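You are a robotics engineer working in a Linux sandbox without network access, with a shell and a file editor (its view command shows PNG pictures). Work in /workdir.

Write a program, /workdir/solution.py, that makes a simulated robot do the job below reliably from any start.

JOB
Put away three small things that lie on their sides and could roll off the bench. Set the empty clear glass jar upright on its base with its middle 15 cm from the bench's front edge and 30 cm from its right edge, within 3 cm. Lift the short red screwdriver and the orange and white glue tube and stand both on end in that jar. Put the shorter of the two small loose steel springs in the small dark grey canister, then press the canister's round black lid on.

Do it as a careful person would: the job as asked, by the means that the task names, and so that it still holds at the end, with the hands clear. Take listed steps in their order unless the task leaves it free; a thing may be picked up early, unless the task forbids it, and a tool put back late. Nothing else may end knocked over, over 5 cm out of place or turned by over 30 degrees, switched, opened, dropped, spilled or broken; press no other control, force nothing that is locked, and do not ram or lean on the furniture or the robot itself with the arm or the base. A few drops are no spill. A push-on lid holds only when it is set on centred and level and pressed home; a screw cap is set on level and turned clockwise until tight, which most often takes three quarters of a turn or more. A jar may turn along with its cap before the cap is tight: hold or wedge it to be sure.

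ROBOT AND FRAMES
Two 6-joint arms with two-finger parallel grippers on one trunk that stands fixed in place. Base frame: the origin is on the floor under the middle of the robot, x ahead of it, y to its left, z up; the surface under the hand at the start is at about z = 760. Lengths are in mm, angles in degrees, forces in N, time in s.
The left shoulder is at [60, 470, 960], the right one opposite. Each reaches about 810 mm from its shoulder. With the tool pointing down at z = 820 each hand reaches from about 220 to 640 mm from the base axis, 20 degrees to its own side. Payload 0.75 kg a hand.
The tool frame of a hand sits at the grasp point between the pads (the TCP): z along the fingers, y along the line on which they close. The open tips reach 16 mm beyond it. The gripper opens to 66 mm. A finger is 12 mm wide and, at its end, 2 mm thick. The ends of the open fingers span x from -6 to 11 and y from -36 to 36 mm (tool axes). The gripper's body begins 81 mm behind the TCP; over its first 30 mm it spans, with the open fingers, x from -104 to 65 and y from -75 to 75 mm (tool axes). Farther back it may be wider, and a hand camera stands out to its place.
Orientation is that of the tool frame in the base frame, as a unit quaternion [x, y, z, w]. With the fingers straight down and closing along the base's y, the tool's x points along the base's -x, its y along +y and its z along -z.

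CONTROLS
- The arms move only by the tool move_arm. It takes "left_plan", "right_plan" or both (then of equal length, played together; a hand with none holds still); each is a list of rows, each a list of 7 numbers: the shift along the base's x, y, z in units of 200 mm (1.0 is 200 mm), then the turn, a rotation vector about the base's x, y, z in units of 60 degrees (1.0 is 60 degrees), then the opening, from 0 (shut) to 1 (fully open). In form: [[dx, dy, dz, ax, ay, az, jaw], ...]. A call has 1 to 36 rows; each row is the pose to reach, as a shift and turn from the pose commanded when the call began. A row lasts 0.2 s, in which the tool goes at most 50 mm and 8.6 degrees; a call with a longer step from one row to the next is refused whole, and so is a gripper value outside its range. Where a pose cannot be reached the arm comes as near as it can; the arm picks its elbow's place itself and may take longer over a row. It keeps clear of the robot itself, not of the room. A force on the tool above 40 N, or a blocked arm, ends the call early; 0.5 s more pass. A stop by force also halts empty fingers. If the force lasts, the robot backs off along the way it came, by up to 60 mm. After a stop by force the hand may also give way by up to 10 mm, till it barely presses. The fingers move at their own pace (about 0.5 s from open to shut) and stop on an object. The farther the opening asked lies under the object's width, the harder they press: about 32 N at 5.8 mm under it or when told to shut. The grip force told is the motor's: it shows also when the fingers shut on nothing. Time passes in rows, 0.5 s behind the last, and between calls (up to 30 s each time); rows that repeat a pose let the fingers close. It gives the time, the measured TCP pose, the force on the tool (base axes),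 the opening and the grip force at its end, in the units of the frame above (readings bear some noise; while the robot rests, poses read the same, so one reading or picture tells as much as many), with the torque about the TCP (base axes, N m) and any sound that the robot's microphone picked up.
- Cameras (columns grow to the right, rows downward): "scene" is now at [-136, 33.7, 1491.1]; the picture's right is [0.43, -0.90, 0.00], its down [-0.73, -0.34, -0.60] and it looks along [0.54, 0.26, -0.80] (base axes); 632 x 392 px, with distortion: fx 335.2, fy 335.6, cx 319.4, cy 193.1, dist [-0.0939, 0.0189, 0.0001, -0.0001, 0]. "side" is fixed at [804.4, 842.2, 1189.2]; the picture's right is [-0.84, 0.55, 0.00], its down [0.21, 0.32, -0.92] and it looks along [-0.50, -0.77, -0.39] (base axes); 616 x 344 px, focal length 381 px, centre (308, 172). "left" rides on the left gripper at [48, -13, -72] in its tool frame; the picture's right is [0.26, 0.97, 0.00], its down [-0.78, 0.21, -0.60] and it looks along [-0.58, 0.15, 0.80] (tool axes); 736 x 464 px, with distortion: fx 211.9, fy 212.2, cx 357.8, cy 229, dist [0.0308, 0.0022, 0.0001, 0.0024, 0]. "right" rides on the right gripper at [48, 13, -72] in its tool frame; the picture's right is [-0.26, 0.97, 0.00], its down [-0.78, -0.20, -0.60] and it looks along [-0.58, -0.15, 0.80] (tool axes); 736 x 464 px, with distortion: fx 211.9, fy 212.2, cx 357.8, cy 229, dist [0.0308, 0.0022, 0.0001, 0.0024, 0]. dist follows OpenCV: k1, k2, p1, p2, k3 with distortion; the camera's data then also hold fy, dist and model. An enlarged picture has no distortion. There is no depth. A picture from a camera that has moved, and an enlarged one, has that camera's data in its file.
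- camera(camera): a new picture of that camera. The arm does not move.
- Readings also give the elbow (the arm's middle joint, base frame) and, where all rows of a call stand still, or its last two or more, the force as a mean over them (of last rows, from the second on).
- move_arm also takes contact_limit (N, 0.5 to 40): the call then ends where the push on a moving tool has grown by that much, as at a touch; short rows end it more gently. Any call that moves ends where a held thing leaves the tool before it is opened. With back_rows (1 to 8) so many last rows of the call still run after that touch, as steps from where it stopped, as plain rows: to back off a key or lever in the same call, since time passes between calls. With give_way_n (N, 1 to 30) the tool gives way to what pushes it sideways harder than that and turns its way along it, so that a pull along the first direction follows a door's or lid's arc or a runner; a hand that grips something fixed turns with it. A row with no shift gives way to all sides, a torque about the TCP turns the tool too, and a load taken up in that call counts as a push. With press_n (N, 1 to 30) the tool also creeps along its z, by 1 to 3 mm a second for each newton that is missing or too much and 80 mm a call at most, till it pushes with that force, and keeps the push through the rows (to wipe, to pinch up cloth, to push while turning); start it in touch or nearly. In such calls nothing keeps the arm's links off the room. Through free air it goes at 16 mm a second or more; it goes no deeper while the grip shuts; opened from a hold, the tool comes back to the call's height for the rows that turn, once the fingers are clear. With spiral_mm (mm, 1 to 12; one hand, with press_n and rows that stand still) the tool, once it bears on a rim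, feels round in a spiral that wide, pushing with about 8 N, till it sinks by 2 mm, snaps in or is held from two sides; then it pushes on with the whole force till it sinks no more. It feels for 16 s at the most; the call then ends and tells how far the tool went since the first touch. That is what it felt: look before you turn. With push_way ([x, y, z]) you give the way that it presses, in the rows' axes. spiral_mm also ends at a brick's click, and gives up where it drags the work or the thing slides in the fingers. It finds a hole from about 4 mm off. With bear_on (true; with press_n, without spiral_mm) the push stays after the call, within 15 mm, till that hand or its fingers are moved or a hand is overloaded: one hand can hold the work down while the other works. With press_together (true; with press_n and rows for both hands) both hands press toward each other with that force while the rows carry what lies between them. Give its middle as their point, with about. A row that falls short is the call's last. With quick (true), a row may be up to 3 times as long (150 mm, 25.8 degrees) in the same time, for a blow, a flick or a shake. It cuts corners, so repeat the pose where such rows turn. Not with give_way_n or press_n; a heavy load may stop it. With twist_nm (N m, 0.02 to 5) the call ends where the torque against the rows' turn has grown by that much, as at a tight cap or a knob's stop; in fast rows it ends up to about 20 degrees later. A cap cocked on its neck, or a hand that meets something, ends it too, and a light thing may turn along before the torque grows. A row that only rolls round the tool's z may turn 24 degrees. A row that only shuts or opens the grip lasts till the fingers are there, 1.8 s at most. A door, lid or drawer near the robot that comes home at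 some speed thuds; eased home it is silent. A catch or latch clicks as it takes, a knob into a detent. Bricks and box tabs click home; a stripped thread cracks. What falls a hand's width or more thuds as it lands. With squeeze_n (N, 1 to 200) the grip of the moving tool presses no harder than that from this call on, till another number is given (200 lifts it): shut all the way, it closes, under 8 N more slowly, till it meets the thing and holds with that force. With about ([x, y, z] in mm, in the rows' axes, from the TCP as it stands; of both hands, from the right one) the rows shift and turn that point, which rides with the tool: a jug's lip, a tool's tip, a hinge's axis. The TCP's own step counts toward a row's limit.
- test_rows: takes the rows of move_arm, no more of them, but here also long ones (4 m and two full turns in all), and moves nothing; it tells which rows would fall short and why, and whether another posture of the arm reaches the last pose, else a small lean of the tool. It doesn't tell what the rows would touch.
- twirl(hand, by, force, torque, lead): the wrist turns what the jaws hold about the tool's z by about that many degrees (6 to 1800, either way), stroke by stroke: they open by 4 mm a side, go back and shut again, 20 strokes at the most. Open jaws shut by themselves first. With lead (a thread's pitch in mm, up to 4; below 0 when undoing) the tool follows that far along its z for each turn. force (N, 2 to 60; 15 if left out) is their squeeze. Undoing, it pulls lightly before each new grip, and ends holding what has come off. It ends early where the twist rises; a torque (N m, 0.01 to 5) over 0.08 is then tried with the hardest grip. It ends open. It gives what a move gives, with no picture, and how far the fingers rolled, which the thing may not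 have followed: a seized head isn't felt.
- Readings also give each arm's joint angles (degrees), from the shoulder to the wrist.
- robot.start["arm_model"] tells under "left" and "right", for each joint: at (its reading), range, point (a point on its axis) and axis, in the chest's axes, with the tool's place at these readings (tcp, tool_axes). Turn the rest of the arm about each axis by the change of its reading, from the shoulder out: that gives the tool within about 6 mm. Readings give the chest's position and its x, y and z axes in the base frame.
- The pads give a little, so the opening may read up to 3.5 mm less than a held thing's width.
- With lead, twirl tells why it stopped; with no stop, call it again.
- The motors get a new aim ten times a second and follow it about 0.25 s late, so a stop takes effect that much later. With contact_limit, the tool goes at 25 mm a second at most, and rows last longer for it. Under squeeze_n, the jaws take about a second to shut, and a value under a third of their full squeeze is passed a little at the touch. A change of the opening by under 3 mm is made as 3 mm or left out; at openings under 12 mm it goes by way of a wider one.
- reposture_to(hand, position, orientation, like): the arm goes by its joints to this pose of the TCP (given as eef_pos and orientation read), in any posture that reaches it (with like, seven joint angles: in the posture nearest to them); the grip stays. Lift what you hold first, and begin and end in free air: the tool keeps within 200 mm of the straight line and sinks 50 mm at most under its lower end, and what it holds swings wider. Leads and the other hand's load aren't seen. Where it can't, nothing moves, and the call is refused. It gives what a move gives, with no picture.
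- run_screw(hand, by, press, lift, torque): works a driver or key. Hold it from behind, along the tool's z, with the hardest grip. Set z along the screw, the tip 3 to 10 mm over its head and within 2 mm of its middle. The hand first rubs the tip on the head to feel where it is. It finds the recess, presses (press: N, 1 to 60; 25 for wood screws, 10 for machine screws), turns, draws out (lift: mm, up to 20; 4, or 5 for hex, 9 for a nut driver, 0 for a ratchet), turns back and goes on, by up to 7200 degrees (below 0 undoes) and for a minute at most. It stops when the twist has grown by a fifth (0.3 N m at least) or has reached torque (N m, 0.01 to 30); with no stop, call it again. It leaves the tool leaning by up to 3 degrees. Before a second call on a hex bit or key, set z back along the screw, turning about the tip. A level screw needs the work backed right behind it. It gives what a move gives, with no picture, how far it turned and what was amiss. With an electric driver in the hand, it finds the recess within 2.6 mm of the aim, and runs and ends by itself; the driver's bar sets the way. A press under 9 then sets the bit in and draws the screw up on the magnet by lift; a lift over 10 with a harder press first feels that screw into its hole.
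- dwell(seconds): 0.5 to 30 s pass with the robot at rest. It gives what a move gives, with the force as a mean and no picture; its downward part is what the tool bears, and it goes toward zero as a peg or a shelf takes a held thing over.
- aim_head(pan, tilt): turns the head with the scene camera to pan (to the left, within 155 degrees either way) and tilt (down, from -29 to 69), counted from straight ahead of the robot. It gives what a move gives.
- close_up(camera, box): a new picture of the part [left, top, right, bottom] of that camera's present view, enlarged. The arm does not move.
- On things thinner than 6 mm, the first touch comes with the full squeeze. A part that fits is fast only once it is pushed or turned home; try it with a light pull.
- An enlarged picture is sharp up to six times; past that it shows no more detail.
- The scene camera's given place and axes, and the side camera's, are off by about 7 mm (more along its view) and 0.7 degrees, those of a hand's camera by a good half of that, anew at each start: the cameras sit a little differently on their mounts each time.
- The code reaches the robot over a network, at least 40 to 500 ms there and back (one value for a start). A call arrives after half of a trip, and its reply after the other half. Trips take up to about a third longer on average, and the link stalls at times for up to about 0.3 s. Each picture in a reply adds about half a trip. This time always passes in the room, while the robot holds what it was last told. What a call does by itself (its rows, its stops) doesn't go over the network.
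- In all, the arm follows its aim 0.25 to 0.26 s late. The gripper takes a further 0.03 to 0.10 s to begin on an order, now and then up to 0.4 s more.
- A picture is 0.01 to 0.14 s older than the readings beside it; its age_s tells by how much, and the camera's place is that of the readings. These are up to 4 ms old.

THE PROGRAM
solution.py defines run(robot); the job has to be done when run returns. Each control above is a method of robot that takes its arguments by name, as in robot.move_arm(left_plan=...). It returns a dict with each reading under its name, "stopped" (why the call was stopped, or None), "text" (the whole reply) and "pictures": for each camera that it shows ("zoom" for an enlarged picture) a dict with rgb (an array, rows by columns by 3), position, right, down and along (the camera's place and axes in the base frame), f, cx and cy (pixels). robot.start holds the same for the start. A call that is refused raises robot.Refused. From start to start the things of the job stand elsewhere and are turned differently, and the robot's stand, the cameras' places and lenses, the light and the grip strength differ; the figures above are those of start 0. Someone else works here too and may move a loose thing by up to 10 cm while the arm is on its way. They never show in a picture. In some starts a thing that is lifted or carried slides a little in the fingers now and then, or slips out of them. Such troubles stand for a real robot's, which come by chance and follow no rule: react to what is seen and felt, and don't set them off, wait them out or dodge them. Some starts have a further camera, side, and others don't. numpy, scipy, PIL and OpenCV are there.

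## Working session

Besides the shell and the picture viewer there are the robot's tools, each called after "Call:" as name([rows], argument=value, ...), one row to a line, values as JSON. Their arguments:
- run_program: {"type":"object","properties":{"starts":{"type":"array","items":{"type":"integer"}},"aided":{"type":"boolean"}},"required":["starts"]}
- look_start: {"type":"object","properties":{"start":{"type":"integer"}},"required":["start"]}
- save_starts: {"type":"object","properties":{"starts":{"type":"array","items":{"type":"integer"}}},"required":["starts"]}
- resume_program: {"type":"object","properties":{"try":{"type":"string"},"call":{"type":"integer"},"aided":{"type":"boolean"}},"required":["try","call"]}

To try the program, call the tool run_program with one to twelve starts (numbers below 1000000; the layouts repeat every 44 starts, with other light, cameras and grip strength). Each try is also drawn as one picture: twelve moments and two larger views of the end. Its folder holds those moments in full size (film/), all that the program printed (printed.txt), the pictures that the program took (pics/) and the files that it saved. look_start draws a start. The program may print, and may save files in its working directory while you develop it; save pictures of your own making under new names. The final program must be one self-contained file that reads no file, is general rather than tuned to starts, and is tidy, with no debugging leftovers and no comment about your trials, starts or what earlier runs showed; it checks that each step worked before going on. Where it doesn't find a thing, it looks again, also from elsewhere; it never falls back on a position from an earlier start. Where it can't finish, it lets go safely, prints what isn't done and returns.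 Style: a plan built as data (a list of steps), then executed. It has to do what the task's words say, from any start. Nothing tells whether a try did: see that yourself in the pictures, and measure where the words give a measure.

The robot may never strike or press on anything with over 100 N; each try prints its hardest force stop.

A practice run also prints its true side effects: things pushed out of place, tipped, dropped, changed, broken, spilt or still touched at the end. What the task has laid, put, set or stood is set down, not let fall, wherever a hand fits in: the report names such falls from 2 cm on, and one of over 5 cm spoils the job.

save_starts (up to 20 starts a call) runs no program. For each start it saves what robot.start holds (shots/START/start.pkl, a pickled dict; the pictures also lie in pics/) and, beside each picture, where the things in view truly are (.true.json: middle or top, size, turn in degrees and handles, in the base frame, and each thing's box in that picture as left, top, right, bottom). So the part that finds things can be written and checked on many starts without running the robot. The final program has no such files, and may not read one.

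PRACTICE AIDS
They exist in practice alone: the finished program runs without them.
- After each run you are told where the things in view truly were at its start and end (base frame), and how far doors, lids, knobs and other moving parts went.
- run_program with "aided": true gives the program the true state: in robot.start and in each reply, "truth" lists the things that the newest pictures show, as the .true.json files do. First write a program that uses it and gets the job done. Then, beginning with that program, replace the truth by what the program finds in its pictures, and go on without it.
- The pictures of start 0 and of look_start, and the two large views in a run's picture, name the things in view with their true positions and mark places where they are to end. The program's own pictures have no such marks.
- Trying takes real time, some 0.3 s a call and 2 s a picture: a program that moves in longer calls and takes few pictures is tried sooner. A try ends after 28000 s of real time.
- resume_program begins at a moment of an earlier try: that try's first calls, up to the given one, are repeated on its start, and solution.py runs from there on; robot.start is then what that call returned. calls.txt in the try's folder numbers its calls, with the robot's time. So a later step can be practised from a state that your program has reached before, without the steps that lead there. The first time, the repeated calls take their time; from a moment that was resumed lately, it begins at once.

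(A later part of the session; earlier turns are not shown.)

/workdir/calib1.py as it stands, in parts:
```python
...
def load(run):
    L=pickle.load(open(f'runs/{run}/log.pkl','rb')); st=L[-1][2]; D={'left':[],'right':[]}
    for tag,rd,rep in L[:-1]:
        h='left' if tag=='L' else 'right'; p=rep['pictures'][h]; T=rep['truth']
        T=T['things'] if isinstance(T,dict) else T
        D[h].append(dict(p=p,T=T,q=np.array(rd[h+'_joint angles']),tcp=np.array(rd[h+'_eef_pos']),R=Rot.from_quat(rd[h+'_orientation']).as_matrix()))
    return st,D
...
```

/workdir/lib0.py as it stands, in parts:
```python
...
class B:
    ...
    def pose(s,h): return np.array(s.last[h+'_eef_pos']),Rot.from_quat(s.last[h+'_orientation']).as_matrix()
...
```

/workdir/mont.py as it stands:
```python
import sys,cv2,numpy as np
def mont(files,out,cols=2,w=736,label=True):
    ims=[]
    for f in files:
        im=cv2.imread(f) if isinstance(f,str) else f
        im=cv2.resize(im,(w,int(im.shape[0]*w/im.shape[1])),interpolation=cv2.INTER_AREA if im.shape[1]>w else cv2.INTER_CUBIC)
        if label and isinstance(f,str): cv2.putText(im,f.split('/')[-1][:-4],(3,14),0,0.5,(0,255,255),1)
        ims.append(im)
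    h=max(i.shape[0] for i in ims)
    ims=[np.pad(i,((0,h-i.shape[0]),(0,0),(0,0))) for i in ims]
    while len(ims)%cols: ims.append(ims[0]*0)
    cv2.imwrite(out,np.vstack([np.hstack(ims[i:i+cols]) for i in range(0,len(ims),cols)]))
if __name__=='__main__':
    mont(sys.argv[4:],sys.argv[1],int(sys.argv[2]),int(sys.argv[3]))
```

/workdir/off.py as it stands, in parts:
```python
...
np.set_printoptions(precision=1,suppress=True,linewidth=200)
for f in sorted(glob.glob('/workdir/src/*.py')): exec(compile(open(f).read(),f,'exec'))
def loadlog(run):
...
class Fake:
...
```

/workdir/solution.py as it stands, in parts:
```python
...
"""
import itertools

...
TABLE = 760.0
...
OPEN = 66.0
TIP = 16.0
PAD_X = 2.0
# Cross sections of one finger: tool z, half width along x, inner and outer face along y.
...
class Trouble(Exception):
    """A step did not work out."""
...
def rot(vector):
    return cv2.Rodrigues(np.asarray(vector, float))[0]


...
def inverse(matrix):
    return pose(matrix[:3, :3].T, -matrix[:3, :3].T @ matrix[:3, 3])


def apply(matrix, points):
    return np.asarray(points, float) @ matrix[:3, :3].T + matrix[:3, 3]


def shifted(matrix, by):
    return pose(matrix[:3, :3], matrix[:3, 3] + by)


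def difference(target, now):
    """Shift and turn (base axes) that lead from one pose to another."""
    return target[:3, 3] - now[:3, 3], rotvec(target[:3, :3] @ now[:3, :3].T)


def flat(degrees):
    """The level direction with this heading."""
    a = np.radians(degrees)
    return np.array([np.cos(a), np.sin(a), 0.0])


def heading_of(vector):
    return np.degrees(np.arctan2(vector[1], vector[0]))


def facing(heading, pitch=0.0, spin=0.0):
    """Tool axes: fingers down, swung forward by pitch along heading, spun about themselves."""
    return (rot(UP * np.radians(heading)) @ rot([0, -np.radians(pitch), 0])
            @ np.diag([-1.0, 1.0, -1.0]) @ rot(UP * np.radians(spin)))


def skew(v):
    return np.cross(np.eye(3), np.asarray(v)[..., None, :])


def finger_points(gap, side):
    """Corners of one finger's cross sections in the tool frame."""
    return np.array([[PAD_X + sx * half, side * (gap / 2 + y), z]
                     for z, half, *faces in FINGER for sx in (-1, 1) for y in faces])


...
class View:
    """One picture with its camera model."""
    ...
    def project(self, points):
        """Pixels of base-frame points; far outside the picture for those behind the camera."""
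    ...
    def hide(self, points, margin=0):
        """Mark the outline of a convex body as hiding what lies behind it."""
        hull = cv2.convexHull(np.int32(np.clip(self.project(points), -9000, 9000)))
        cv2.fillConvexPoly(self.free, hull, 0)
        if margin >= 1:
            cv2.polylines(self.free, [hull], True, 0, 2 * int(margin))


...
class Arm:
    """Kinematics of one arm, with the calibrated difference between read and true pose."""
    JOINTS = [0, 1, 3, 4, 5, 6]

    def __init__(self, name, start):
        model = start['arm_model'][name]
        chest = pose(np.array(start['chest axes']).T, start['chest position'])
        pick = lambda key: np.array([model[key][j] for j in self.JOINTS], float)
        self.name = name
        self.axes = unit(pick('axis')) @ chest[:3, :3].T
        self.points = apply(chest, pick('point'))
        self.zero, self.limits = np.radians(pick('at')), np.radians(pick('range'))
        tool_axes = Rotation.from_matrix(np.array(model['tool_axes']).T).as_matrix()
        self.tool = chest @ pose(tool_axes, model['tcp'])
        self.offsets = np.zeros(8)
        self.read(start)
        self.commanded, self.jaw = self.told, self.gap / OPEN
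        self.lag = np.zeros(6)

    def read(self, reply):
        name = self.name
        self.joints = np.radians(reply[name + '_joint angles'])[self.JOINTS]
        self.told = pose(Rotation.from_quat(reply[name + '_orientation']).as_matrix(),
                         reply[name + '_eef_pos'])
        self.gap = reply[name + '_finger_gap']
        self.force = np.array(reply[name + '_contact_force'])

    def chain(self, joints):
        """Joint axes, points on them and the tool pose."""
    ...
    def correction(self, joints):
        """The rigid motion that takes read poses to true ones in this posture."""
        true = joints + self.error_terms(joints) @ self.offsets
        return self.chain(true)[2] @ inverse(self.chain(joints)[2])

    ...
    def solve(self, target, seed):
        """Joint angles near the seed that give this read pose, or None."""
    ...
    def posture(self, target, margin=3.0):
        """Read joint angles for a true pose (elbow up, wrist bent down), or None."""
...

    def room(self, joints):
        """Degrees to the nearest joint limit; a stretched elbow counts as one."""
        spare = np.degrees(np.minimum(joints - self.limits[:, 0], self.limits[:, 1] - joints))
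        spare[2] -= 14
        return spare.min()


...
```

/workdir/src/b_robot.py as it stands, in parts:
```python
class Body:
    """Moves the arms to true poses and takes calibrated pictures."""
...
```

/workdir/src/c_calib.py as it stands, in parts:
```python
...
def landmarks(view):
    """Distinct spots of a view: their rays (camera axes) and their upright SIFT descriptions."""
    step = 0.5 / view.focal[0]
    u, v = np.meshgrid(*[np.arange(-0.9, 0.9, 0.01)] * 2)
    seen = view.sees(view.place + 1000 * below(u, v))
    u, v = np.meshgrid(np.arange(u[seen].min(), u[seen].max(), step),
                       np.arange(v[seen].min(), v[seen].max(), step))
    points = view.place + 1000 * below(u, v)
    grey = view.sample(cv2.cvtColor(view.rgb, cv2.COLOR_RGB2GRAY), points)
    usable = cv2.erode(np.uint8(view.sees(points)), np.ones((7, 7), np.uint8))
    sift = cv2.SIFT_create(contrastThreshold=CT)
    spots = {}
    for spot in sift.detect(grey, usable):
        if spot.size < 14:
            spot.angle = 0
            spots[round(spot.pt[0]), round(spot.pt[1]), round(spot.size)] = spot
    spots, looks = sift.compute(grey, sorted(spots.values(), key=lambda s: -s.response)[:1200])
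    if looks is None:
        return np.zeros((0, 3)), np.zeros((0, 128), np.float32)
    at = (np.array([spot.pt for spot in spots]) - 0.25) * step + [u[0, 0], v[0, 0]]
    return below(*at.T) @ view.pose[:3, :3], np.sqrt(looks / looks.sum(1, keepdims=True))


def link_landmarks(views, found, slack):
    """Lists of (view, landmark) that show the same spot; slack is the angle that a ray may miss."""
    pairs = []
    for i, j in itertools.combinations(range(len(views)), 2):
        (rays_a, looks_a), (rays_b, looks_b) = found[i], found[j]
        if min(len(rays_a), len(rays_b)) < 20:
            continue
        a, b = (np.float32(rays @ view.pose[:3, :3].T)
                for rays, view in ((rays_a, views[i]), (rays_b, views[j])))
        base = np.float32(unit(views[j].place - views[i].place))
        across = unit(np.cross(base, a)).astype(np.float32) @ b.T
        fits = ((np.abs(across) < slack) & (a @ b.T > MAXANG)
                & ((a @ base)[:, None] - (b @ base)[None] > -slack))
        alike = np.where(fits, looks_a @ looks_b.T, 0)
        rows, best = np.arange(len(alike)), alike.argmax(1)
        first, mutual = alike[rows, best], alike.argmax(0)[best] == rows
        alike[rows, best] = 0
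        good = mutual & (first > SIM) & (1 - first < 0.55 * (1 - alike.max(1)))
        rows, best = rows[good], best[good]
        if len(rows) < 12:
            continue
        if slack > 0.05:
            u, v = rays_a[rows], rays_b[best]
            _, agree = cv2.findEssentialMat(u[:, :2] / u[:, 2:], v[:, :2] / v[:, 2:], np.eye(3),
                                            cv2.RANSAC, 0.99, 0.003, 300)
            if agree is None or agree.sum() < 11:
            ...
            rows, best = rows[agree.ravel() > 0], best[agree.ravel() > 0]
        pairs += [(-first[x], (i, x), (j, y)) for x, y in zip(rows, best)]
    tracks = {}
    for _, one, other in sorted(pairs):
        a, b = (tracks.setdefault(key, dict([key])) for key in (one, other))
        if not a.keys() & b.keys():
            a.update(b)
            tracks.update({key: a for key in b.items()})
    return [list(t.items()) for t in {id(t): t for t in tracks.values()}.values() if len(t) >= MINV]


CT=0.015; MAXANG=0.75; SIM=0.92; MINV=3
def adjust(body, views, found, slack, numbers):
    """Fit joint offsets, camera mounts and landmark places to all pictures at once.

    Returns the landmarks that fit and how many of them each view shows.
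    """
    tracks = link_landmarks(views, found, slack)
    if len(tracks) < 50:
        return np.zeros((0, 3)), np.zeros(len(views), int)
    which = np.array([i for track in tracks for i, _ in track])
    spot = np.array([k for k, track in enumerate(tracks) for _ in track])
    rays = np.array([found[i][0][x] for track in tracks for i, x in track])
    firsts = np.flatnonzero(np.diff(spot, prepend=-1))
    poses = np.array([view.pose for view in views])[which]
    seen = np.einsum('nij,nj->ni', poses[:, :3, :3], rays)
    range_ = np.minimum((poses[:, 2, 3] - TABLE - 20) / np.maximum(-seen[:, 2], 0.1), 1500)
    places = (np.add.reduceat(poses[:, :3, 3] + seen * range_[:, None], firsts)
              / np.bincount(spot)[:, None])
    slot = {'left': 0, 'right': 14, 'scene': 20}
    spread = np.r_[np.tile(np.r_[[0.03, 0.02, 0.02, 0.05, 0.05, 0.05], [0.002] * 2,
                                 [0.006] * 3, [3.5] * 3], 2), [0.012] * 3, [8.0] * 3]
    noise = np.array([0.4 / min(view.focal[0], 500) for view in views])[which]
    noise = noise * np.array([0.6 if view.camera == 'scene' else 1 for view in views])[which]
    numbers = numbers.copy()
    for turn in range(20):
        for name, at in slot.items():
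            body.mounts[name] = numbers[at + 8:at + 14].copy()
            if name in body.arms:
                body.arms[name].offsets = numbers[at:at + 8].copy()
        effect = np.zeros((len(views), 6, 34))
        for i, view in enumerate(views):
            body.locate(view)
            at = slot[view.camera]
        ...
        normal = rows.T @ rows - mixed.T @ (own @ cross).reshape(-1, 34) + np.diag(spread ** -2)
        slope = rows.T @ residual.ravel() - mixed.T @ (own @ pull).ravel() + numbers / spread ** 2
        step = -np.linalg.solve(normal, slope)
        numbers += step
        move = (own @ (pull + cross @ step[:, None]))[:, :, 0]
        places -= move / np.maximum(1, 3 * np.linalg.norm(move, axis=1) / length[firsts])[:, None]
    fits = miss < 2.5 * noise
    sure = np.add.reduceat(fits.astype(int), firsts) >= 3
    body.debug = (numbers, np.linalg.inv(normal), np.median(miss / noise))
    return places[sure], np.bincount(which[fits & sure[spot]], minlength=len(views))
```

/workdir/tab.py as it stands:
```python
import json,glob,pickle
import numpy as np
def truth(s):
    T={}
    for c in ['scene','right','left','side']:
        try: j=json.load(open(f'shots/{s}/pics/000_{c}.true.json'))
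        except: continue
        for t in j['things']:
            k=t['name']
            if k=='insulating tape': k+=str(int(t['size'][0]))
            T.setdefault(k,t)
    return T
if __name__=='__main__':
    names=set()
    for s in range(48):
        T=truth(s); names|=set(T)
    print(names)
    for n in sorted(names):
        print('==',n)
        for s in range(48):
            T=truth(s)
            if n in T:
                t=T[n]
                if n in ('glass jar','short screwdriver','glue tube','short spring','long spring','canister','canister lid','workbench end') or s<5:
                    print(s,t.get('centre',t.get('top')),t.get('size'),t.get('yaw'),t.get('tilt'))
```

```bash
cd /workdir; export OMP_NUM_THREADS=1; cat > t8.py <<'E'
exec(open('off.py').read())
from tab import truth
st=pickle.load(open('shots/3/start.pkl','rb')); body=Body(Fake(st))
def minpitch(h,p,el=40):
    a=body.arms[h]; hd=heading_of(np.array(p)-a.points[0])
    for t in range(0,61,5):
        q=a.posture(pose(facing(hd,t),p))
        if q is not None and np.degrees(q[2])>el: return t
    return 99
for s in range(44):
    T=truth(s); g=lambda n:np.array(T[n].get('centre',T[n].get('top'))[:2]) if n in T else None
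    sh=g('canister lid')-[320,-110] if g('canister lid') is not None else np.zeros(2)
    c=g('canister'); j=g('glass jar'); goal=sh+[360,100]
    print(s,sh,'can',c,minpitch('left',[*c,812]),minpitch('right',[*c,812]),'d goal',round(np.linalg.norm(c-goal)),'jar',j,minpitch('left',[*j,828]),minpitch('right',[*j,828]),'d can',round(np.linalg.norm(c-j)),'goal R',minpitch('right',[*goal,830]),'lid',minpitch('left',[*(sh+[320,-110]),778]),'sd',minpitch('left',[*(sh+[582,403]),780]),minpitch('left',[*(sh+[586,304]),777]))
E
python3 t8.py
```

```text
0 [0. 0.] can [239. -21.] 0 0 d goal 171 jar [390. -63.] 15 0 d can 157 goal R 20 lid 15 sd 0 0
1 [0. 0.] can [305. -37.] 0 0 d goal 148 jar [432. -60.] 20 0 d can 129 goal R 20 lid 15 sd 0 0
2 [50.  0.] can [295. -74.] 5 0 d goal 209 jar [463. -67.] 30 0 d can 168 goal R 25 lid 25 sd 0 5
3 [0. 0.] can [277.  23.] 0 0 d goal 113 jar [424. -38.] 15 0 d can 159 goal R 20 lid 15 sd 0 0
4 [50.  0.] can [412. -55.] 15 0 d goal 155 jar [497. -36.] 25 10 d can 87 goal R 25 lid 25 sd 0 5
5 [0. 0.] can [286. -27.] 0 0 d goal 147 jar [378. -81.] 20 0 d can 107 goal R 20 lid 15 sd 0 0
6 [ 0. 50.] can [305.  45.] 0 0 d goal 119 jar [396.  -4.] 0 0 d can 103 goal R 35 lid 5 sd 0 0
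7 [0. 0.] can [294. 136.] 0 20 d goal 75 jar [441.  -4.] 10 10 d can 203 goal R 20 lid 15 sd 0 0
8 [0. 0.] can [249.  29.] 0 0 d goal 132 jar [414. -28.] 10 0 d can 175 goal R 20 lid 15 sd 0 0
9 [0. 0.] can [294. -38.] 0 0 d goal 153 jar [394. -52.] 15 0 d can 101 goal R 20 lid 15 sd 0 0
10 [0. 0.] can [358.  35.] 0 5 d goal 65 jar [463. -57.] 25 0 d can 140 goal R 20 lid 15 sd 0 0
11 [ 0. 50.] can [231. 145.] 0 20 d goal 129 jar [390.  21.] 0 5 d can 202 goal R 35 lid 5 sd 0 0
12 [0. 0.] can [293. -30.] 0 0 d goal 146 jar [444. -79.] 30 0 d can 159 goal R 20 lid 15 sd 0 0
13 [0. 0.] can [292.  20.] 0 0 d goal 105 jar [382. -69.] 15 0 d can 127 goal R 20 lid 15 sd 0 0
14 [0. 0.] can [270.  16.] 0 0 d goal 123 jar [446. -28.] 15 5 d can 181 goal R 20 lid 15 sd 0 0
15 [0. 0.] can [237.  26.] 0 0 d goal 144 jar [448. -32.] 15 5 d can 219 goal R 20 lid 15 sd 0 0
16 [ 0. 50.] can [305.  24.] 0 0 d goal 137 jar [414.  10.] 0 5 d can 110 goal R 35 lid 5 sd 0 0
17 [0. 0.] can [339.  30.] 0 0 d goal 73 jar [454. -46.] 20 0 d can 138 goal R 20 lid 15 sd 0 0
18 [0. 0.] can [251. -77.] 0 0 d goal 208 jar [454. -67.] 25 0 d can 203 goal R 20 lid 15 sd 0 0
19 [0. 0.] can [325.  -3.] 0 0 d goal 109 jar [407. -74.] 20 0 d can 108 goal R 20 lid 15 sd 0 0
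20 [50.  0.] can [285.  20.] 0 0 d goal 148 jar [468. -69.] 30 0 d can 203 goal R 25 lid 25 sd 0 5
21 [0. 0.] can [264. -25.] 0 0 d goal 158 jar [403. -60.] 15 0 d can 143 goal R 20 lid 15 sd 0 0
22 [0. 0.] can [303. -20.] 0 0 d goal 133 jar [412. -54.] 15 0 d can 114 goal R 20 lid 15 sd 0 0
23 [ 0. 50.] can [265.  70.] 0 0 d goal 124 jar [447. -11.] 10 10 d can 199 goal R 35 lid 5 sd 0 0
24 [50.  0.] can [350. 121.] 0 25 d goal 64 jar [490. -50.] 30 10 d can 221 goal R 25 lid 25 sd 0 5
25 [0. 0.] can [327.  -5.] 0 0 d goal 110 jar [410. -83.] 25 0 d can 114 goal R 20 lid 15 sd 0 0
26 [0. 0.] can [278.   7.] 0 0 d goal 124 jar [453. -60.] 25 0 d can 187 goal R 20 lid 15 sd 0 0
27 [0. 0.] can [243.  42.] 0 0 d goal 131 jar [429. -75.] 25 0 d can 220 goal R 20 lid 15 sd 0 0
28 [0. 0.] can [256. -77.] 0 0 d goal 205 jar [388. -41.] 10 0 d can 137 goal R 20 lid 15 sd 0 0
29 [  0. -50.] can [282.  14.] 0 0 d goal 86 jar [454. -93.] 35 0 d can 203 goal R 10 lid 30 sd 0 0
30 [ 0. 50.] can [249.  11.] 0 0 d goal 178 jar [409.   3.] 5 5 d can 160 goal R 35 lid 5 sd 0 0
31 [0. 0.] can [231.  55.] 0 0 d goal 137 jar [398. -83.] 20 0 d can 217 goal R 20 lid 15 sd 0 0
32 [0. 0.] can [260.  32.] 0 0 d goal 121 jar [373. -91.] 20 0 d can 167 goal R 20 lid 15 sd 0 0
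33 [0. 0.] can [246.  -9.] 0 0 d goal 158 jar [390. -56.] 15 0 d can 151 goal R 20 lid 15 sd 0 0
34 [0. 0.] can [335. -51.] 5 0 d goal 153 jar [428. -90.] 30 0 d can 101 goal R 20 lid 15 sd 0 0
35 [0. 0.] can [265.  50.] 0 0 d goal 107 jar [462. -59.] 25 0 d can 225 goal R 20 lid 15 sd 0 0
36 [ 0. 50.] can [375. -86.] 20 0 d goal 236 jar [414.  19.] 0 10 d can 112 goal R 35 lid 5 sd 0 0
37 [0. 0.] can [263. -38.] 0 0 d goal 169 jar [418. -79.] 25 0 d can 160 goal R 20 lid 15 sd 0 0
38 [ 0. 50.] can [255.  61.] 0 0 d goal 138 jar [407. -28.] 10 0 d can 176 goal R 35 lid 5 sd 0 0
39 [0. 0.] can [284.  24.] 0 0 d goal 107 jar [431. -30.] 15 0 d can 157 goal R 20 lid 15 sd 0 0
40 [0. 0.] can [323.  36.] 0 0 d goal 74 jar [459. -55.] 25 0 d can 164 goal R 20 lid 15 sd 0 0
41 [ 0. 50.] can [242.  32.] 0 0 d goal 167 jar [435.   9.] 5 10 d can 194 goal R 35 lid 5 sd 0 0
42 [0. 0.] can [249. -61.] 0 0 d goal 196 jar [428. -38.] 15 0 d can 180 goal R 20 lid 15 sd 0 0
43 [ 0. 50.] can [289. 101.] 0 10 d goal 86 jar [462.   5.] 10 15 d can 198 goal R 35 lid 5 sd 0 0
```

```bash
cd /workdir; cat runs/010_start3/pics/054_left.json; echo; cat runs/010_start3/pics/055_zoom.json; echo; cat runs/010_start3/pics/005_scene.json; echo; cat runs/010_start3/pics/006_zoom.json; python3 - <<'E'
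import json
for c in ('left','scene','side'):
  for t in json.load(open(f'shots/3/pics/000_{c}.true.json'))['things']:
    if any(k in t['name'] for k in ('screwdriver','glue','spring','canister','jar','gauge','bench')): print(c,t)
E
```

```text
{"position": [381.2, 133.8, 1042.2], "right": [0.9512, -0.2424, 0.1904], "down": [-0.3047, -0.6449, 0.7009], "along": [-0.0472, -0.7249, -0.6873], "f": 211.9, "cx": 357.8, "cy": 229.0, "fy": 212.2, "dist": [0.0308, 0.0022, 0.0001, 0.0024, 0], "model": "radial", "age_s": 0.024}
{"position": [381.2, 133.7, 1042.2], "right": [0.9512, -0.2424, 0.1905], "down": [-0.3047, -0.6448, 0.701], "along": [-0.0472, -0.7249, -0.6873], "f": 780.0, "cx": 361.2, "cy": 361.4, "age_s": 0.039}
{"position": [-127.6, 21.4, 1495.8], "right": [0.2598, -0.9657, 0.0], "down": [-0.7403, -0.1992, -0.642], "along": [0.62, 0.1668, -0.7667], "f": 293.3, "cx": 319.4, "cy": 193.1, "fy": 293.6, "dist": [-0.0939, 0.0189, 0.0001, -0.0001, 0], "model": "radial", "age_s": 0.023}
{"position": [-127.6, 21.4, 1495.8], "right": [0.2598, -0.9657, 0.0], "down": [-0.7403, -0.1992, -0.642], "along": [0.62, 0.1668, -0.7667], "f": 1062.0, "cx": 119.0, "cy": 111.1, "age_s": 0.038}left {'name': 'glass jar', 'centre': [424.0, -38.0, 792.0], 'size': [62.0, 62.0, 65.0], 'yaw': 104.0, 'tilt': 0, 'foot_top_z': [760.0, 825.0], 'box': [66, 58, 167, 123]}
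left {'name': 'workbench end', 'top': [300.0, 0.0, 760.0], 'size': [340.0, 150.0], 'yaw': -90.0}
left {'name': 'short screwdriver', 'centre': [582.0, 403.0, 770.0], 'size': [27.0, 27.0, 94.0], 'yaw': -99.0, 'tilt': 83, 'foot_top_z': [747.0, 793.0], 'box': [368, 221, 383, 250]}
left {'name': 'glue tube', 'centre': [585.0, 439.0, 767.0], 'size': [15.0, 15.0, 52.0], 'yaw': 23.0, 'tilt': 90, 'foot_top_z': [757.0, 777.0], 'box': [376, 238, 393, 245]}
left {'name': 'short spring', 'centre': [586.0, 304.0, 764.0], 'size': [9.0, 9.0, 26.0], 'yaw': -69.0, 'tilt': 90, 'foot_top_z': [758.0, 770.0], 'box': [331, 218, 336, 232]}
left {'name': 'canister', 'centre': [277.0, 23.0, 784.0], 'size': [31.0, 31.0, 49.0], 'yaw': 60.0, 'tilt': 0, 'foot_top_z': [760.0, 809.0]}
left {'name': 'canister lid', 'centre': [320.0, -110.0, 763.0], 'size': [36.0, 35.0, 7.0], 'yaw': -90.0, 'tilt': 0, 'foot_top_z': [760.0, 767.0]}
left {'name': 'flux jar', 'centre': [542.0, -59.0, 794.0], 'size': [48.0, 48.0, 68.0], 'yaw': -155.0, 'tilt': 0, 'foot_top_z': [760.0, 828.0], 'box': [110, 143, 163, 166]}
scene {'name': 'glass jar', 'centre': [424.0, -38.0, 792.0], 'size': [62.0, 62.0, 65.0], 'yaw': 104.0, 'tilt': 0, 'foot_top_z': [760.0, 825.0], 'box': [353, 163, 376, 191]}
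scene {'name': 'workbench end', 'top': [300.0, 0.0, 760.0], 'size': [340.0, 150.0], 'yaw': -90.0}
scene {'name': 'short screwdriver', 'centre': [582.0, 403.0, 770.0], 'size': [27.0, 27.0, 94.0], 'yaw': -99.0, 'tilt': 83, 'foot_top_z': [747.0, 793.0], 'box': [235, 125, 244, 143]}
scene {'name': 'glue tube', 'centre': [585.0, 439.0, 767.0], 'size': [15.0, 15.0, 52.0], 'yaw': 23.0, 'tilt': 90, 'foot_top_z': [757.0, 777.0], 'box': [226, 129, 239, 134]}
scene {'name': 'short spring', 'centre': [586.0, 304.0, 764.0], 'size': [9.0, 9.0, 26.0], 'yaw': -69.0, 'tilt': 90, 'foot_top_z': [758.0, 770.0]}
scene {'name': 'canister', 'centre': [277.0, 23.0, 784.0], 'size': [31.0, 31.0, 49.0], 'yaw': 60.0, 'tilt': 0, 'foot_top_z': [760.0, 809.0], 'box': [333, 209, 345, 227]}
scene {'name': 'canister lid', 'centre': [320.0, -110.0, 763.0], 'size': [36.0, 35.0, 7.0], 'yaw': -90.0, 'tilt': 0, 'foot_top_z': [760.0, 767.0], 'box': [379, 209, 392, 220]}
scene {'name': 'flux jar', 'centre': [542.0, -59.0, 794.0], 'size': [48.0, 48.0, 68.0], 'yaw': -155.0, 'tilt': 0, 'foot_top_z': [760.0, 828.0], 'box': [364, 144, 380, 161]}
side {'name': 'glass jar', 'centre': [424.0, -38.0, 792.0], 'size': [62.0, 62.0, 65.0], 'yaw': 104.0, 'tilt': 0, 'foot_top_z': [760.0, 825.0], 'box': [293, 164, 319, 197]}
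side {'name': 'workbench end', 'top': [300.0, 0.0, 760.0], 'size': [340.0, 150.0], 'yaw': -90.0}
side {'name': 'short screwdriver', 'centre': [582.0, 403.0, 770.0], 'size': [27.0, 27.0, 94.0], 'yaw': -99.0, 'tilt': 83, 'foot_top_z': [747.0, 793.0], 'box': [140, 277, 200, 294]}
side {'name': 'glue tube', 'centre': [585.0, 439.0, 767.0], 'size': [15.0, 15.0, 52.0], 'yaw': 23.0, 'tilt': 90, 'foot_top_z': [757.0, 777.0], 'box': [152, 290, 164, 310]}
side {'name': 'short spring', 'centre': [586.0, 304.0, 764.0], 'size': [9.0, 9.0, 26.0], 'yaw': -69.0, 'tilt': 90, 'foot_top_z': [758.0, 770.0], 'box': [183, 255, 206, 262]}
side {'name': 'canister', 'centre': [277.0, 23.0, 784.0], 'size': [31.0, 31.0, 49.0], 'yaw': 60.0, 'tilt': 0, 'foot_top_z': [760.0, 809.0], 'box': [359, 184, 373, 209]}
side {'name': 'canister lid', 'centre': [320.0, -110.0, 763.0], 'size': [36.0, 35.0, 7.0], 'yaw': -90.0, 'tilt': 0, 'foot_top_z': [760.0, 767.0], 'box': [343, 180, 357, 187]}
side {'name': 'flux jar', 'centre': [542.0, -59.0, 794.0], 'size': [48.0, 48.0, 68.0], 'yaw': -155.0, 'tilt': 0, 'foot_top_z': [760.0, 828.0], 'box': [257, 167, 271, 191]}
```

```bash
cd /workdir; export OMP_NUM_THREADS=1; python3 - <<'E'
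s=open('src/a_core.py').read()
s=s.replace("PAD_X = 2.0","PAD_X = 3.0")
s=s.replace("""    JOINTS = [0, 1, 3, 4, 5, 6]
""","""    JOINTS = [0, 1, 3, 4, 5, 6]
    # Friction: how far each joint's command must lead before the joint follows.
    SLACK = np.radians([0.17, 1.2, 0.5, 0.15, 0.25, 0.15])
""")
s=s.replace("""        self.lag = np.zeros(6)
""","""        self.lead, self.bias, self.doubt = np.zeros(6), np.zeros(6), 1.0
""")
s=s.replace('''    def room(self, joints):''','''    def command_for(self, told, joints):
        """The command that brings the arm to a read pose against its friction and sag."""
        aim = self.chain(joints + self.lead)[2] @ inverse(self.chain(joints)[2]) @ told
        return pose(rot(self.bias[3:]) @ aim[:3, :3], aim[:3, 3] + self.bias[:3])

    def room(self, joints):''')
s=s.replace('''def flat(degrees):''','''def blend(first, last, share):
    shift, turn = difference(last, first)
    return pose(rot(turn * share) @ first[:3, :3], first[:3, 3] + shift * share)


def flat(degrees):''')
s=s.replace('''def skew(v):''','''def pads_at(rotation, point):
    """The tool pose that has the middle of the fingertips' ends at a point."""
    return pose(rotation, point - rotation @ [PAD_X, 0, TIP])


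def skew(v):''')
open('src/a_core.py','w').write(s)
E
cat > src/b_robot.py <<'E'


class Body:
    """Moves the arms to true poses and takes calibrated pictures."""

    def __init__(self, robot):
        self.robot = robot
        self.arms = {name: Arm(name, robot.start) for name in ('left', 'right')}
        self.mounts = {name: np.zeros(6) for name in ('left', 'right', 'scene')}
        self.lenses = {name: View(robot.start['pictures'][name], name) for name in self.mounts}
        self.on_hand = {name: inverse(arm.told) @ self.lenses[name].told
                        for name, arm in self.arms.items()}
        self.reply = robot.start

    def call(self, control, **arguments):
        try:
            self.reply = getattr(self.robot, control)(**arguments)
        except self.robot.Refused as refusal:
            raise Trouble(f'{control} was refused: {refusal}')
        for arm in self.arms.values():
            arm.read(self.reply)
        return self.reply

    # ---- pictures

    def locate(self, view):
        """Give a view its calibrated camera pose."""
        mount = self.mounts[view.camera]
        view.pose = view.told @ pose(rot(mount[:3]), mount[3:])
        if view.joints is not None:
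            view.pose = self.arms[view.camera].correction(view.joints) @ view.pose
        return view

    def finish(self, picture, camera):
        arm = self.arms.get(camera)
        view = self.locate(View(picture, camera, arm.joints.copy() if arm else None))
        if arm:
            for side in (-1, 1):
                points = finger_points(arm.gap, side)
                view.hide(apply(arm.pose, points[points[:, 2] > -60]), view.focal[0] * 0.02)
        return view

    def look(self, camera):
        self.lenses[camera] = self.finish(self.robot.camera(camera=camera)['pictures'][camera], camera)
        return self.lenses[camera]

    def eye(self, camera, tool=None):
        """The camera's model at its present place, or with its hand at a true pose."""
        view = copy.copy(self.lenses[camera])
        if camera in self.arms:
            mount = self.mounts[camera]
            tool = self.arms[camera].pose if tool is None else tool
            view.pose = tool @ self.on_hand[camera] @ pose(rot(mount[:3]), mount[3:])
        return view

    def zoom(self, camera, point, radius):
        """An enlarged picture of a ball round a point."""
        view = self.eye(camera)
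        rim = point + radius * np.r_[view.pose[:3, :2].T, -view.pose[:3, :2].T]
        pixels = view.project(rim)
        share = np.clip((np.ptp(pixels, axis=0) / view.size).max(), 1 / 6, 0.9)
        span = np.ceil(view.size * share)
        corner = np.clip(np.round(pixels.mean(0) - span / 2), 0, view.size - 1 - span)
        box = [int(n) for n in (*corner, *(corner + span))]
        return self.finish(self.robot.close_up(camera=camera, box=box)['pictures']['zoom'], camera)

    # ---- motion

    def play(self, arm, poses, **options):
        """Run commanded poses as rows; returns why the call stopped, or None."""
        rows, last = [], arm.commanded
        for target in poses:
            shift, turn = difference(target, last)
            count = int(max(np.linalg.norm(shift) / 48, np.degrees(np.linalg.norm(turn)) / 8.2)) + 1
            rows += [blend(last, target, (k + 1) / count) for k in range(count)]
            last = target
        for first in range(0, len(rows), 36):
            part = rows[first:first + 36]
            steps = [difference(target, arm.commanded) for target in part]
            plan = [[*map(float, shift / 200), *map(float, np.degrees(turn) / 60), float(arm.jaw)]
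                    for shift, turn in steps]
            stopped = self.call('move_arm', **{arm.name + '_plan': plan}, **options)['stopped']
            if stopped:
                arm.commanded, arm.doubt = arm.told, 1.0
                return stopped
            arm.commanded = part[-1]
        return None

    def route(self, arm, targets, stride):
        """Read poses and joints along straight lines through true poses."""
        path, now, joints = [], arm.told, arm.solve(arm.told, arm.joints)
        joints = arm.joints if joints is None else joints
        for target in targets:
            goal = arm.posture(target, margin=0)
            if goal is None:
                raise Trouble(f'the {arm.name} hand cannot reach {target[:3, 3].round()}')
            end = inverse(arm.correction(goal)) @ target
            exact = arm.solve(end, goal)
            goal = goal if exact is None else exact
            shift = end[:3, 3] - now[:3, 3]
            between = lambda share: arm.chain(joints + (goal - joints) * share)[2]
            sweep = sum(np.linalg.norm(difference(between((k + 1) / 6), between(k / 6))[1])
                        for k in range(6))
            count = int(np.ceil(max(np.linalg.norm(shift) / stride, np.degrees(sweep) / 6.5, 1)))
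            seed = joints
            for share in np.arange(1, count + 1) / count:
                turn = between(share) if sweep > 0.2 and share < 1 else blend(now, end, share)
                told = pose(turn[:3, :3], now[:3, 3] + shift * share)
                exact = arm.solve(told, seed)
                seed = joints + (goal - joints) * share if exact is None else exact
                path.append((told, seed))
            now, joints = end, goal
        return path

    def go(self, arm, *targets, stride=40.0, free=True, **options):
        """Move through true poses; in free air the miss at the end corrects later commands."""
        path = self.route(arm, targets, stride)
        poses, last = [], arm.solve(arm.told, arm.joints)
        for told, joints in path:
            step = joints - (arm.joints if last is None else last)
            arm.lead = arm.SLACK * np.clip(arm.lead / arm.SLACK + step / np.radians(0.08), -1, 1)
            poses.append(arm.command_for(told, joints))
            last = joints
        stopped = self.play(arm, poses + poses[-1:], **options)
        if free and not stopped:
            miss = np.concatenate(difference(path[-1][0], arm.told))
            arm.bias += arm.doubt * np.clip(miss, -MOST_MISS, MOST_MISS)
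            arm.doubt = 0.6
        return stopped

    def settle(self, arm, target, within=1.0, tries=6, **options):
        """Move to a true pose and correct until the tool is there; returns the miss in mm."""
        for _ in range(tries):
            self.go(arm, target, **options)
            shift, turn = difference(target, arm.pose)
            miss = np.linalg.norm(shift) + 20 * np.linalg.norm(turn)
            if miss < within:
                break
        return miss

    def jaws(self, arm, gap, **options):
        """Set the opening in mm and wait for the fingers."""
        arm.jaw = np.clip(gap / OPEN, 0, 1)
        self.play(arm, [arm.commanded] * 2, **options)
        return arm.gap


MOST_MISS = np.array([12, 12, 12, 0.03, 0.03, 0.03])
E
sed -i 's/^import itertools/import copy\nimport itertools/' src/a_core.py
python3 - <<'E'
s=open('/workdir/src/c_calib.py').read()
s=s.replace("contrastThreshold=CT","contrastThreshold=0.015").replace("MAXANG","0.75").replace("first > SIM","first > 0.92").replace("len(t) >= MINV","len(t) >= 3")
s=s.replace("CT=0.015; 0.75=0.75; SIM=0.92; MINV=3\n","")
s=s.replace("""        if min(len(rays_a), len(rays_b)) < 20:
""","""        if min(len(rays_a), len(rays_b)) < 20 or np.allclose(views[i].place, views[j].place):
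""")
s=s.replace("def adjust(body, views, found, slack, numbers):","def adjust(body, views, found, slack):")
s=s.replace("""    Returns the landmarks that fit and how many of them each view shows.""","""    Returns how many well-fitting landmarks each view shows.""")
s=s.replace("        return np.zeros((0, 3)), np.zeros(len(views), int)","        return np.zeros(len(views), int)")
s=s.replace("    numbers = numbers.copy()\n","""    left, right = body.arms.values()
    numbers = np.r_[left.offsets, body.mounts['left'], right.offsets, body.mounts['right'],
                    body.mounts['scene']]
""")
s=s.replace("""    body.debug = (numbers, np.linalg.inv(normal), np.median(miss / noise))
    return places[sure], np.bincount(""","""    return np.bincount(""")
s+='''

PARK = {'left': pose(facing(0), [330, 500, 1060]), 'right': pose(facing(20), [300, -380, 1060])}
# Places high over the bench, each with the (heading, pitch, spin) from which a hand looks round.
SURVEY = {
    'left': [((400, 470, 1080), [(0, 0, 0), (90, 10, 0), (-80, 15, 10)]),
             ((520, 400, 1010), [(-100, 5, 0), (0, 25, 70), (70, 20, 0), (-10, -5, 0)]),
             ((400, 300, 1090), [(-30, 15, -70), (60, 20, 0), (-110, 20, -40)]),
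             ((470, 200, 1030), [(-120, 20, -90), (-30, 25, 60), (30, 15, -40)]),
             ((330, 160, 1060), [(-50, 0, 0), (-130, 25, -90), (20, 25, 20)]),
             ((380, 70, 980), [(-50, 15, -90), (-50, 15, 70)])],
    'right': [((290, -130, 1070), [(50, 0, 0), (120, 20, 60), (-10, 20, -20)]),
              ((410, -70, 1020), [(50, 15, 90), (120, 25, 0), (-10, 15, 0), (50, 10, -80)]),
              ((320, 0, 1060), [(60, 15, 0), (130, 30, 70), (0, 30, -50)]),
              ((420, 90, 1050), [(60, 40, 0)]),
              ((300, 60, 970), [(70, 20, 0), (70, 20, 90), (60, 20, -80)]),
              ((330, -60, 950), [(40, -10, 0), (60, 0, -70)])]}


def survey(body):
    """Pictures of the bench from the head and from both hands in many postures."""
    for arm in reversed(body.arms.values()):
        arm.jaw = 1.0
        body.go(arm, PARK[arm.name])
    body.call('aim_head', pan=15, tilt=50)
    body.look('scene')
    views = [body.zoom('scene', np.array([x, y, TABLE]), 170) for x, y in ((420, 0), (500, 380))]
    for name, arm in body.arms.items():
        for place, turns in SURVEY[name]:
            for turn in turns:
                target = pose(facing(*turn), place)
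                if arm.posture(target) is not None:
                    body.go(arm, target)
                    views.append(body.look(name))
        body.go(arm, PARK[name])
    return views


def calibrate(body, views):
    found = [landmarks(view) for view in views]
    for slack in (0.2, 0.008):
        counts = adjust(body, views, found, slack)
    for name in body.arms:
        if sum(count >= 15 for view, count in zip(views, counts) if view.camera == name) < 8:
            raise Trouble(f'the {name} arm could not be calibrated')
'''
open('/workdir/src/c_calib.py','w').write(s)
E
cat > devwrap.py <<'E'

import pickle as _pk, traceback as _tb, time as _time
np.set_printoptions(precision=1,suppress=True,linewidth=200)
class _Rec:
    def __init__(s,r): s._r=r; s.start=r.start; s.Refused=r.Refused; s._log=[]; s.truth={}; s._see(r.start); s.notes=[]
    def _see(s,rep):
        for t in rep.get('truth') or []: s.truth[t['name']]=t
    def __getattr__(s,n):
        def f(**k):
            rep=getattr(s._r,n)(**k); s._see(rep); keep={a:b for a,b in rep.items() if a not in('text','pictures')}
            if 'sound' in rep.get('text','') or rep.get('stopped'): keep['text']=rep['text']
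            keep['pictures']={c:{**p,'rgb':cv2.imencode('.png',p['rgb'])[1]} for c,p in rep.get('pictures',{}).items()}
            s._log.append((n,k,keep)); return rep
        return f
_run=run; _BODY=[]; _init=Body.__init__
def _init2(s,r): _init(s,r); _BODY.append(s)
Body.__init__=_init2
def _key(st): return str((st['left_eef_pos'],st['left_joint angles'],round(st['pictures']['scene']['f'],1)))
def _numbers(b): L,R=b.arms.values(); return np.r_[L.offsets,b.mounts['left'],R.offsets,b.mounts['right'],b.mounts['scene']]
def cached(body):
    x=_CAL.get(_key(body.robot.start))
    if x is None: return False
    x=np.array(x)
    for name,at in {'left':0,'right':14,'scene':20}.items():
        body.mounts[name]=x[at+8:at+14].copy()
        if name in body.arms: body.arms[name].offsets=x[at:at+8].copy()
    return True
def run(robot):
    r=_Rec(robot); t=_time.time()
    try: _run(r)
    finally:
        _pk.dump((robot.start,r._log),open('log.pkl','wb')); print('real s',round(_time.time()-t))
        if _BODY: _pk.dump((_key(robot.start),_numbers(_BODY[0]).tolist(),r.notes),open('cal.pkl','wb'))
E
cat > build.py <<'E'
import glob,pickle,sys
cal={}
for f in sorted(glob.glob('/workdir/runs/*/cal.pkl')):
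    k,x=pickle.load(open(f,'rb'))[:2]
    if any(x): cal[k]=[round(v,6) for v in x]
s=''.join(open(f).read() for f in sorted(glob.glob('/workdir/src/*.py')))
if sys.argv[1:]!=['final']:
    s+=''.join(open(f).read() for f in sys.argv[1:])+open('/workdir/devwrap.py').read()+'_CAL='+repr(cal if sys.argv[1:] else {})+'\n'
open('/workdir/solution.py','w').write(s); compile(s,'s','exec')
E
cat > exp3.py <<'E'

def run(robot):
    body=Body(robot); L,R=body.arms['left'],body.arms['right']
    views=survey(body); calibrate(body,views)
    W={'left':[pose(facing(0),[582,403,900]),pose(facing(-50),[360,100,900])],'right':[pose(facing(50),[320,-110,880]),pose(facing(60,30),[360,100,900])]}
    for a in (L,R):
        for T in W[a.name]:
            body.go(a,shifted(T,[0,0,100])); out=[]
            for d in ([0,0,0],[0,0,0],[0,0,0],[0,0,0],[0,0,-20],[0,0,-20],[0,0,-20],[0,0,-18],[0,0,-18],[3,0,-18],[3,0,-18],[3,3,-18],[3,3,-18],[0,0,0],[0,0,0],[0,0,-3],[0,0,-3]):
                body.go(a,shifted(T,d),stride=15); out.append(difference(shifted(T,d),a.pose)[0])
            print(np.linalg.norm(out,axis=1),np.array(out)[:,2],a.bias[:3])
            body.go(a,shifted(T,[0,0,100]))
        body.go(a,PARK[a.name])
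E
python3 build.py exp3.py
```

```text
(no output)
```

Call:
run_program(starts=[3,11], aided=true)

```text
start 3: the program ran to its end; ended at 281 s after 154 calls; force stops 0; side effects: none; picture: runs/012_start3/film.png
truly, at the start (base frame, mm): glass jar middle [424.0, -38.0, 792.0], turned 104.0 degrees; workbench end top [300.0, 0.0, 760.0], turned -90.0 degrees; short screwdriver middle [582.0, 403.0, 770.0], turned -99.0 degrees; glue tube middle [585.0, 439.0, 767.0], turned 23.0 degrees; short spring middle [586.0, 304.0, 764.0], turned -69.0 degrees; canister middle [277.0, 23.0, 784.0], turned 60.0 degrees; soldering iron middle [409.0, 295.0, 837.0], turned 28.0 degrees; canister lid middle [320.0, -110.0, 763.0], turned -90.0 degrees; lid middle [542.0, -59.0, 824.0], turned -155.0 degrees; handle rest middle [289.0, 230.0, 808.0], turned -152.0 degrees; flux jar middle [542.0, -59.0, 794.0], turned -155.0 degrees; drilling block middle [566.0, 31.0, 802.0], turned -152.0 degrees; cloth tape middle [479.0, 146.0, 784.0], turned -90.0 degrees; slip-joint pliers middle [405.0, 272.0, 768.0], turned -155.0 degrees; slip-joint pliers handle middle [395.0, 246.0, 768.0], turned to 0.0 degrees (shut 0.0, open 28.0); insulating tape middle [393.0, 408.0, 786.0], turned -90.0 degrees
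truly, at the end (base frame, mm): glass jar middle [424.0, -38.0, 792.0], turned 104.0 degrees; workbench end top [300.0, 0.0, 760.0], turned -90.0 degrees; short screwdriver middle [582.0, 403.0, 770.0], turned -99.0 degrees; glue tube middle [585.0, 439.0, 767.0], turned 23.0 degrees; short spring middle [586.0, 304.0, 764.0], turned -69.0 degrees; canister middle [277.0, 23.0, 784.0], turned 60.0 degrees; insulating tape middle [393.0, 408.0, 786.0], turned -90.0 degrees; soldering iron middle [409.0, 295.0, 837.0], turned 28.0 degrees; guitar string middle [351.0, 609.0, 767.0]; insulating tape middle [402.0, 395.0, 768.0], turned -90.0 degrees; long-nose pliers middle [468.0, 464.0, 766.0], turned -173.0 degrees; long-nose pliers handle middle [449.0, 448.0, 766.0], turned to -0.0 degrees (shut 0.0, open 28.0); sixth tuner key middle [509.0, 550.0, 795.0], turned to -0.0 degrees (shut 0.0, open 360.0); large screwdriver middle [541.0, 548.0, 773.0], turned -65.0 degrees; guitar string middle [352.0, 677.0, 777.0]; fifth tuner key middle [536.0, 537.0, 795.0], turned to -0.0 degrees (shut 0.0, open 360.0)
truly, parts that move: slip-joint pliers handle turns from 0 (shut) to 28 (open) degrees: 0 at the start, 0 to 0 on the way, 0 at the end; long-nose pliers handle turns from 0 (shut) to 28 (open) degrees: -0 at the start, -0 to -0 on the way, -0 at the end; sixth tuner key turns from 0 (shut) to 360 (open) degrees: -0 at the start, -0 to -0 on the way, -0 at the end; fifth tuner key turns from 0 (shut) to 360 (open) degrees: -0 at the start, -0 to -0 on the way, -0 at the end; fourth tuner key turns from 0 (shut) to 360 (open) degrees: -0 at the start, -0 to -0 on the way, -0 at the end; third tuner key turns from 0 (shut) to 360 (open) degrees: -0 at the start,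 -0 to -0 on the way, -0 at the end; second tuner key turns from 0 (shut) to 360 (open) degrees: -0 at the start, -0 to -0 on the way, -0 at the end; first tuner key turns from 0 (shut) to 360 (open) degrees: -0 at the start, -0 to -0 on the way, -0 at the end
[4.8 1.  1.4 0.7 4.1 1.4 0.8 2.  2.8 2.6 2.4 0.7 2.5 1.2 1.7 1.5 2.4] [ 2.6  0.6  0.9 -0.4  3.5  1.2  0.6  1.7 -2.5 -2.6 -2.  -0.3  1.7 -0.3  1.4  1.2 -2.1] [ 4.6 -0.2 10.2]
[4.  1.9 3.5 3.  2.1 1.4 1.7 2.  0.4 0.1 0.3 1.7 1.2 1.3 1.4 3.4 0.7] [ 0.9 -1.2  2.8 -2.6  0.1 -1.2  1.4 -0.7 -0.4  0.  -0.1  1.7 -0.6  0.3 -1.3  2.3  0.2] [ 3.3 -3.2  8.3]
[3.2 1.4 1.5 2.9 1.4 1.7 0.8 1.7 2.  0.6 0.6 1.2 0.3 1.4 1.5 2.7 1.6] [-0.5 -0.4 -1.1  2.4  0.4 -1.   0.7 -0.7 -0.9 -0.3  0.2  0.1 -0.1 -0.6 -1.2  1.8 -0.2] [ 2.3  3.9 -1.4]
[5.5 7.1 1.6 2.2 3.5 1.3 1.4 0.7 0.9 0.6 0.5 1.1 0.7 6.3 1.  1.6 5.6] [ 5.   6.8  1.2 -2.1 -2.9 -0.4 -1.  -0.1 -0.6 -0.4  0.1  0.9 -0.1  5.8  0.5  1.6 -5.3] [2.2 3.2 7.8]
real s 227

start 11: the program ran to its end; ended at 245 s after 154 calls; force stops 0; side effects: none; picture: runs/012_start11/film.png
truly, at the start (base frame, mm): glass jar middle [390.0, 21.0, 792.0], turned -27.0 degrees; workbench end top [300.0, 50.0, 760.0], turned -90.0 degrees; short screwdriver middle [582.0, 453.0, 770.0], turned -99.0 degrees; glue tube middle [585.0, 489.0, 767.0], turned 23.0 degrees; short spring middle [586.0, 354.0, 764.0], turned -69.0 degrees; canister middle [231.0, 145.0, 784.0], turned -39.0 degrees; soldering iron middle [409.0, 345.0, 837.0], turned 28.0 degrees; canister lid middle [320.0, -60.0, 763.0], turned -90.0 degrees; handle rest middle [289.0, 280.0, 808.0], turned -152.0 degrees; slip-joint pliers middle [405.0, 322.0, 768.0], turned -155.0 degrees; slip-joint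 pliers handle middle [395.0, 296.0, 768.0], turned to 0.0 degrees (shut 0.0, open 28.0); insulating tape middle [393.0, 458.0, 786.0], turned -90.0 degrees; insulating tape middle [402.0, 445.0, 768.0], turned -90.0 degrees; lid middle [542.0, -9.0, 824.0], turned -155.0 degrees; tape scrap middle [447.0, 432.0, 766.0], turned -90.0 degrees; iron stand middle [494.0, 405.0, 807.0], turned -165.0 degrees
truly, at the end (base frame, mm): glass jar middle [390.0, 21.0, 792.0], turned -27.0 degrees; workbench end top [300.0, 50.0, 760.0], turned -90.0 degrees; short screwdriver middle [582.0, 453.0, 770.0], turned -99.0 degrees; glue tube middle [585.0, 489.0, 767.0], turned 23.0 degrees; short spring middle [586.0, 354.0, 764.0], turned -69.0 degrees; canister middle [231.0, 145.0, 784.0], turned -39.0 degrees; soldering iron middle [409.0, 345.0, 837.0], turned 28.0 degrees; insulating tape middle [393.0, 458.0, 786.0], turned -90.0 degrees; insulating tape middle [402.0, 445.0, 768.0], turned -90.0 degrees; long-nose pliers handle middle [449.0, 498.0, 766.0], turned to -0.0 degrees (shut 0.0, open 28.0); long-nose pliers middle [468.0, 514.0, 766.0], turned -173.0 degrees; tape scrap middle [447.0, 432.0, 766.0], turned -90.0 degrees; large screwdriver middle [541.0, 598.0, 773.0], turned -65.0 degrees; guitar string middle [351.0, 659.0, 767.0]; sixth tuner key middle [509.0, 600.0, 795.0], turned to -0.0 degrees (shut 0.0, open 360.0); iron stand middle [494.0, 405.0, 807.0], turned -165.0 degrees
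truly, parts that move: slip-joint pliers handle turns from 0 (shut) to 28 (open) degrees: 0 at the start, 0 to 0 on the way, 0 at the end; long-nose pliers handle turns from 0 (shut) to 28 (open) degrees: -0 at the start, -0 to -0 on the way, -0 at the end; sixth tuner key turns from 0 (shut) to 360 (open) degrees: -0 at the start, -0 to -0 on the way, -0 at the end; fifth tuner key turns from 0 (shut) to 360 (open) degrees: -0 at the start, -0 to -0 on the way, -0 at the end; first tuner key turns from 0 (shut) to 360 (open) degrees: -0 at the start, -0 to -0 on the way, -0 at the end; second tuner key turns from 0 (shut) to 360 (open) degrees: -0 at the start, -0 to -0 on the way, -0 at the end
[3.8 3.4 3.8 0.7 1.9 2.7 1.3 0.6 0.6 0.9 1.  1.  1.5 1.6 0.7 0.7 1.1] [ 3.1  2.8 -3.4  0.5  1.8  2.3 -1.2 -0.3 -0.4 -0.5 -0.1  0.6 -0.7 -0.1 -0.5  0.   0.9] [ 3.7 -0.9 10.7]
[2.  0.9 0.4 1.3 1.4 1.3 0.9 1.3 1.5 1.8 1.5 1.5 2.3 1.9 1.1 1.  1.5] [-2.   0.1  0.2  0.5 -0.4  1.1 -0.3 -0.4 -1.2  1.7 -1.1 -1.1  1.7 -1.7 -0.3 -0.7  1.4] [ 3.5 -3.9  8.2]
[3.4 0.4 0.9 0.3 2.3 1.1 1.  3.8 1.8 2.  2.3 1.2 2.7 1.2 1.6 4.5 3. ] [ 1.9  0.4 -0.5 -0.3  0.3  1.   0.7 -3.6  1.8  1.2 -1.9  1.1 -2.6 -0.5 -1.5  4.  -1.9] [ 1.6  2.1 -1.2]
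[9.  2.4 1.2 0.8 2.9 2.  1.4 1.2 1.4 1.2 0.9 1.8 2.8 2.3 1.  1.6 2.9] [ 7.7  2.2  0.6  0.2 -2.   0.4 -1.4  0.  -1.  -1.2  0.8  1.7  2.1  2.2 -0.7  1.5 -2.4] [ 3.5  3.4 10.1]
real s 208
```

```bash
cd /workdir; cat > exp4.py <<'E'

def run(robot):
    body=Body(robot); L,R=body.arms['left'],body.arms['right']; cached(body)
    np.set_printoptions(precision=2)
    body.go(R,PARK['right']); body.go(L,pose(facing(0),[560,470,1050]))
    for s,n,kw in ((0.05,1,{}),(0.2,1,{}),(0.5,1,{}),(1,1,{}),(3,1,{}),(8,1,{}),(3,6,{}),(3,1,dict(contact_limit=40))):
        body.play(L,[shifted(L.commanded,[0,-4,0])]); out=[]; ro=[]
        for i in range(10):
            body.play(L,[shifted(L.commanded,[0,-s*(k+1)/n,0]) for k in range(n)],**kw); d,r=difference(L.told,L.commanded); out.append(d); ro.append(np.degrees(r))
        print(s,n,kw,'y',np.array(out)[:,1],'sd',np.std(out,0),'rot sd',np.std(ro,0))
        if s==8: body.go(L,pose(facing(0),[560,470,1050]))
E
python3 build.py exp4.py
```

```text
(no output)
```

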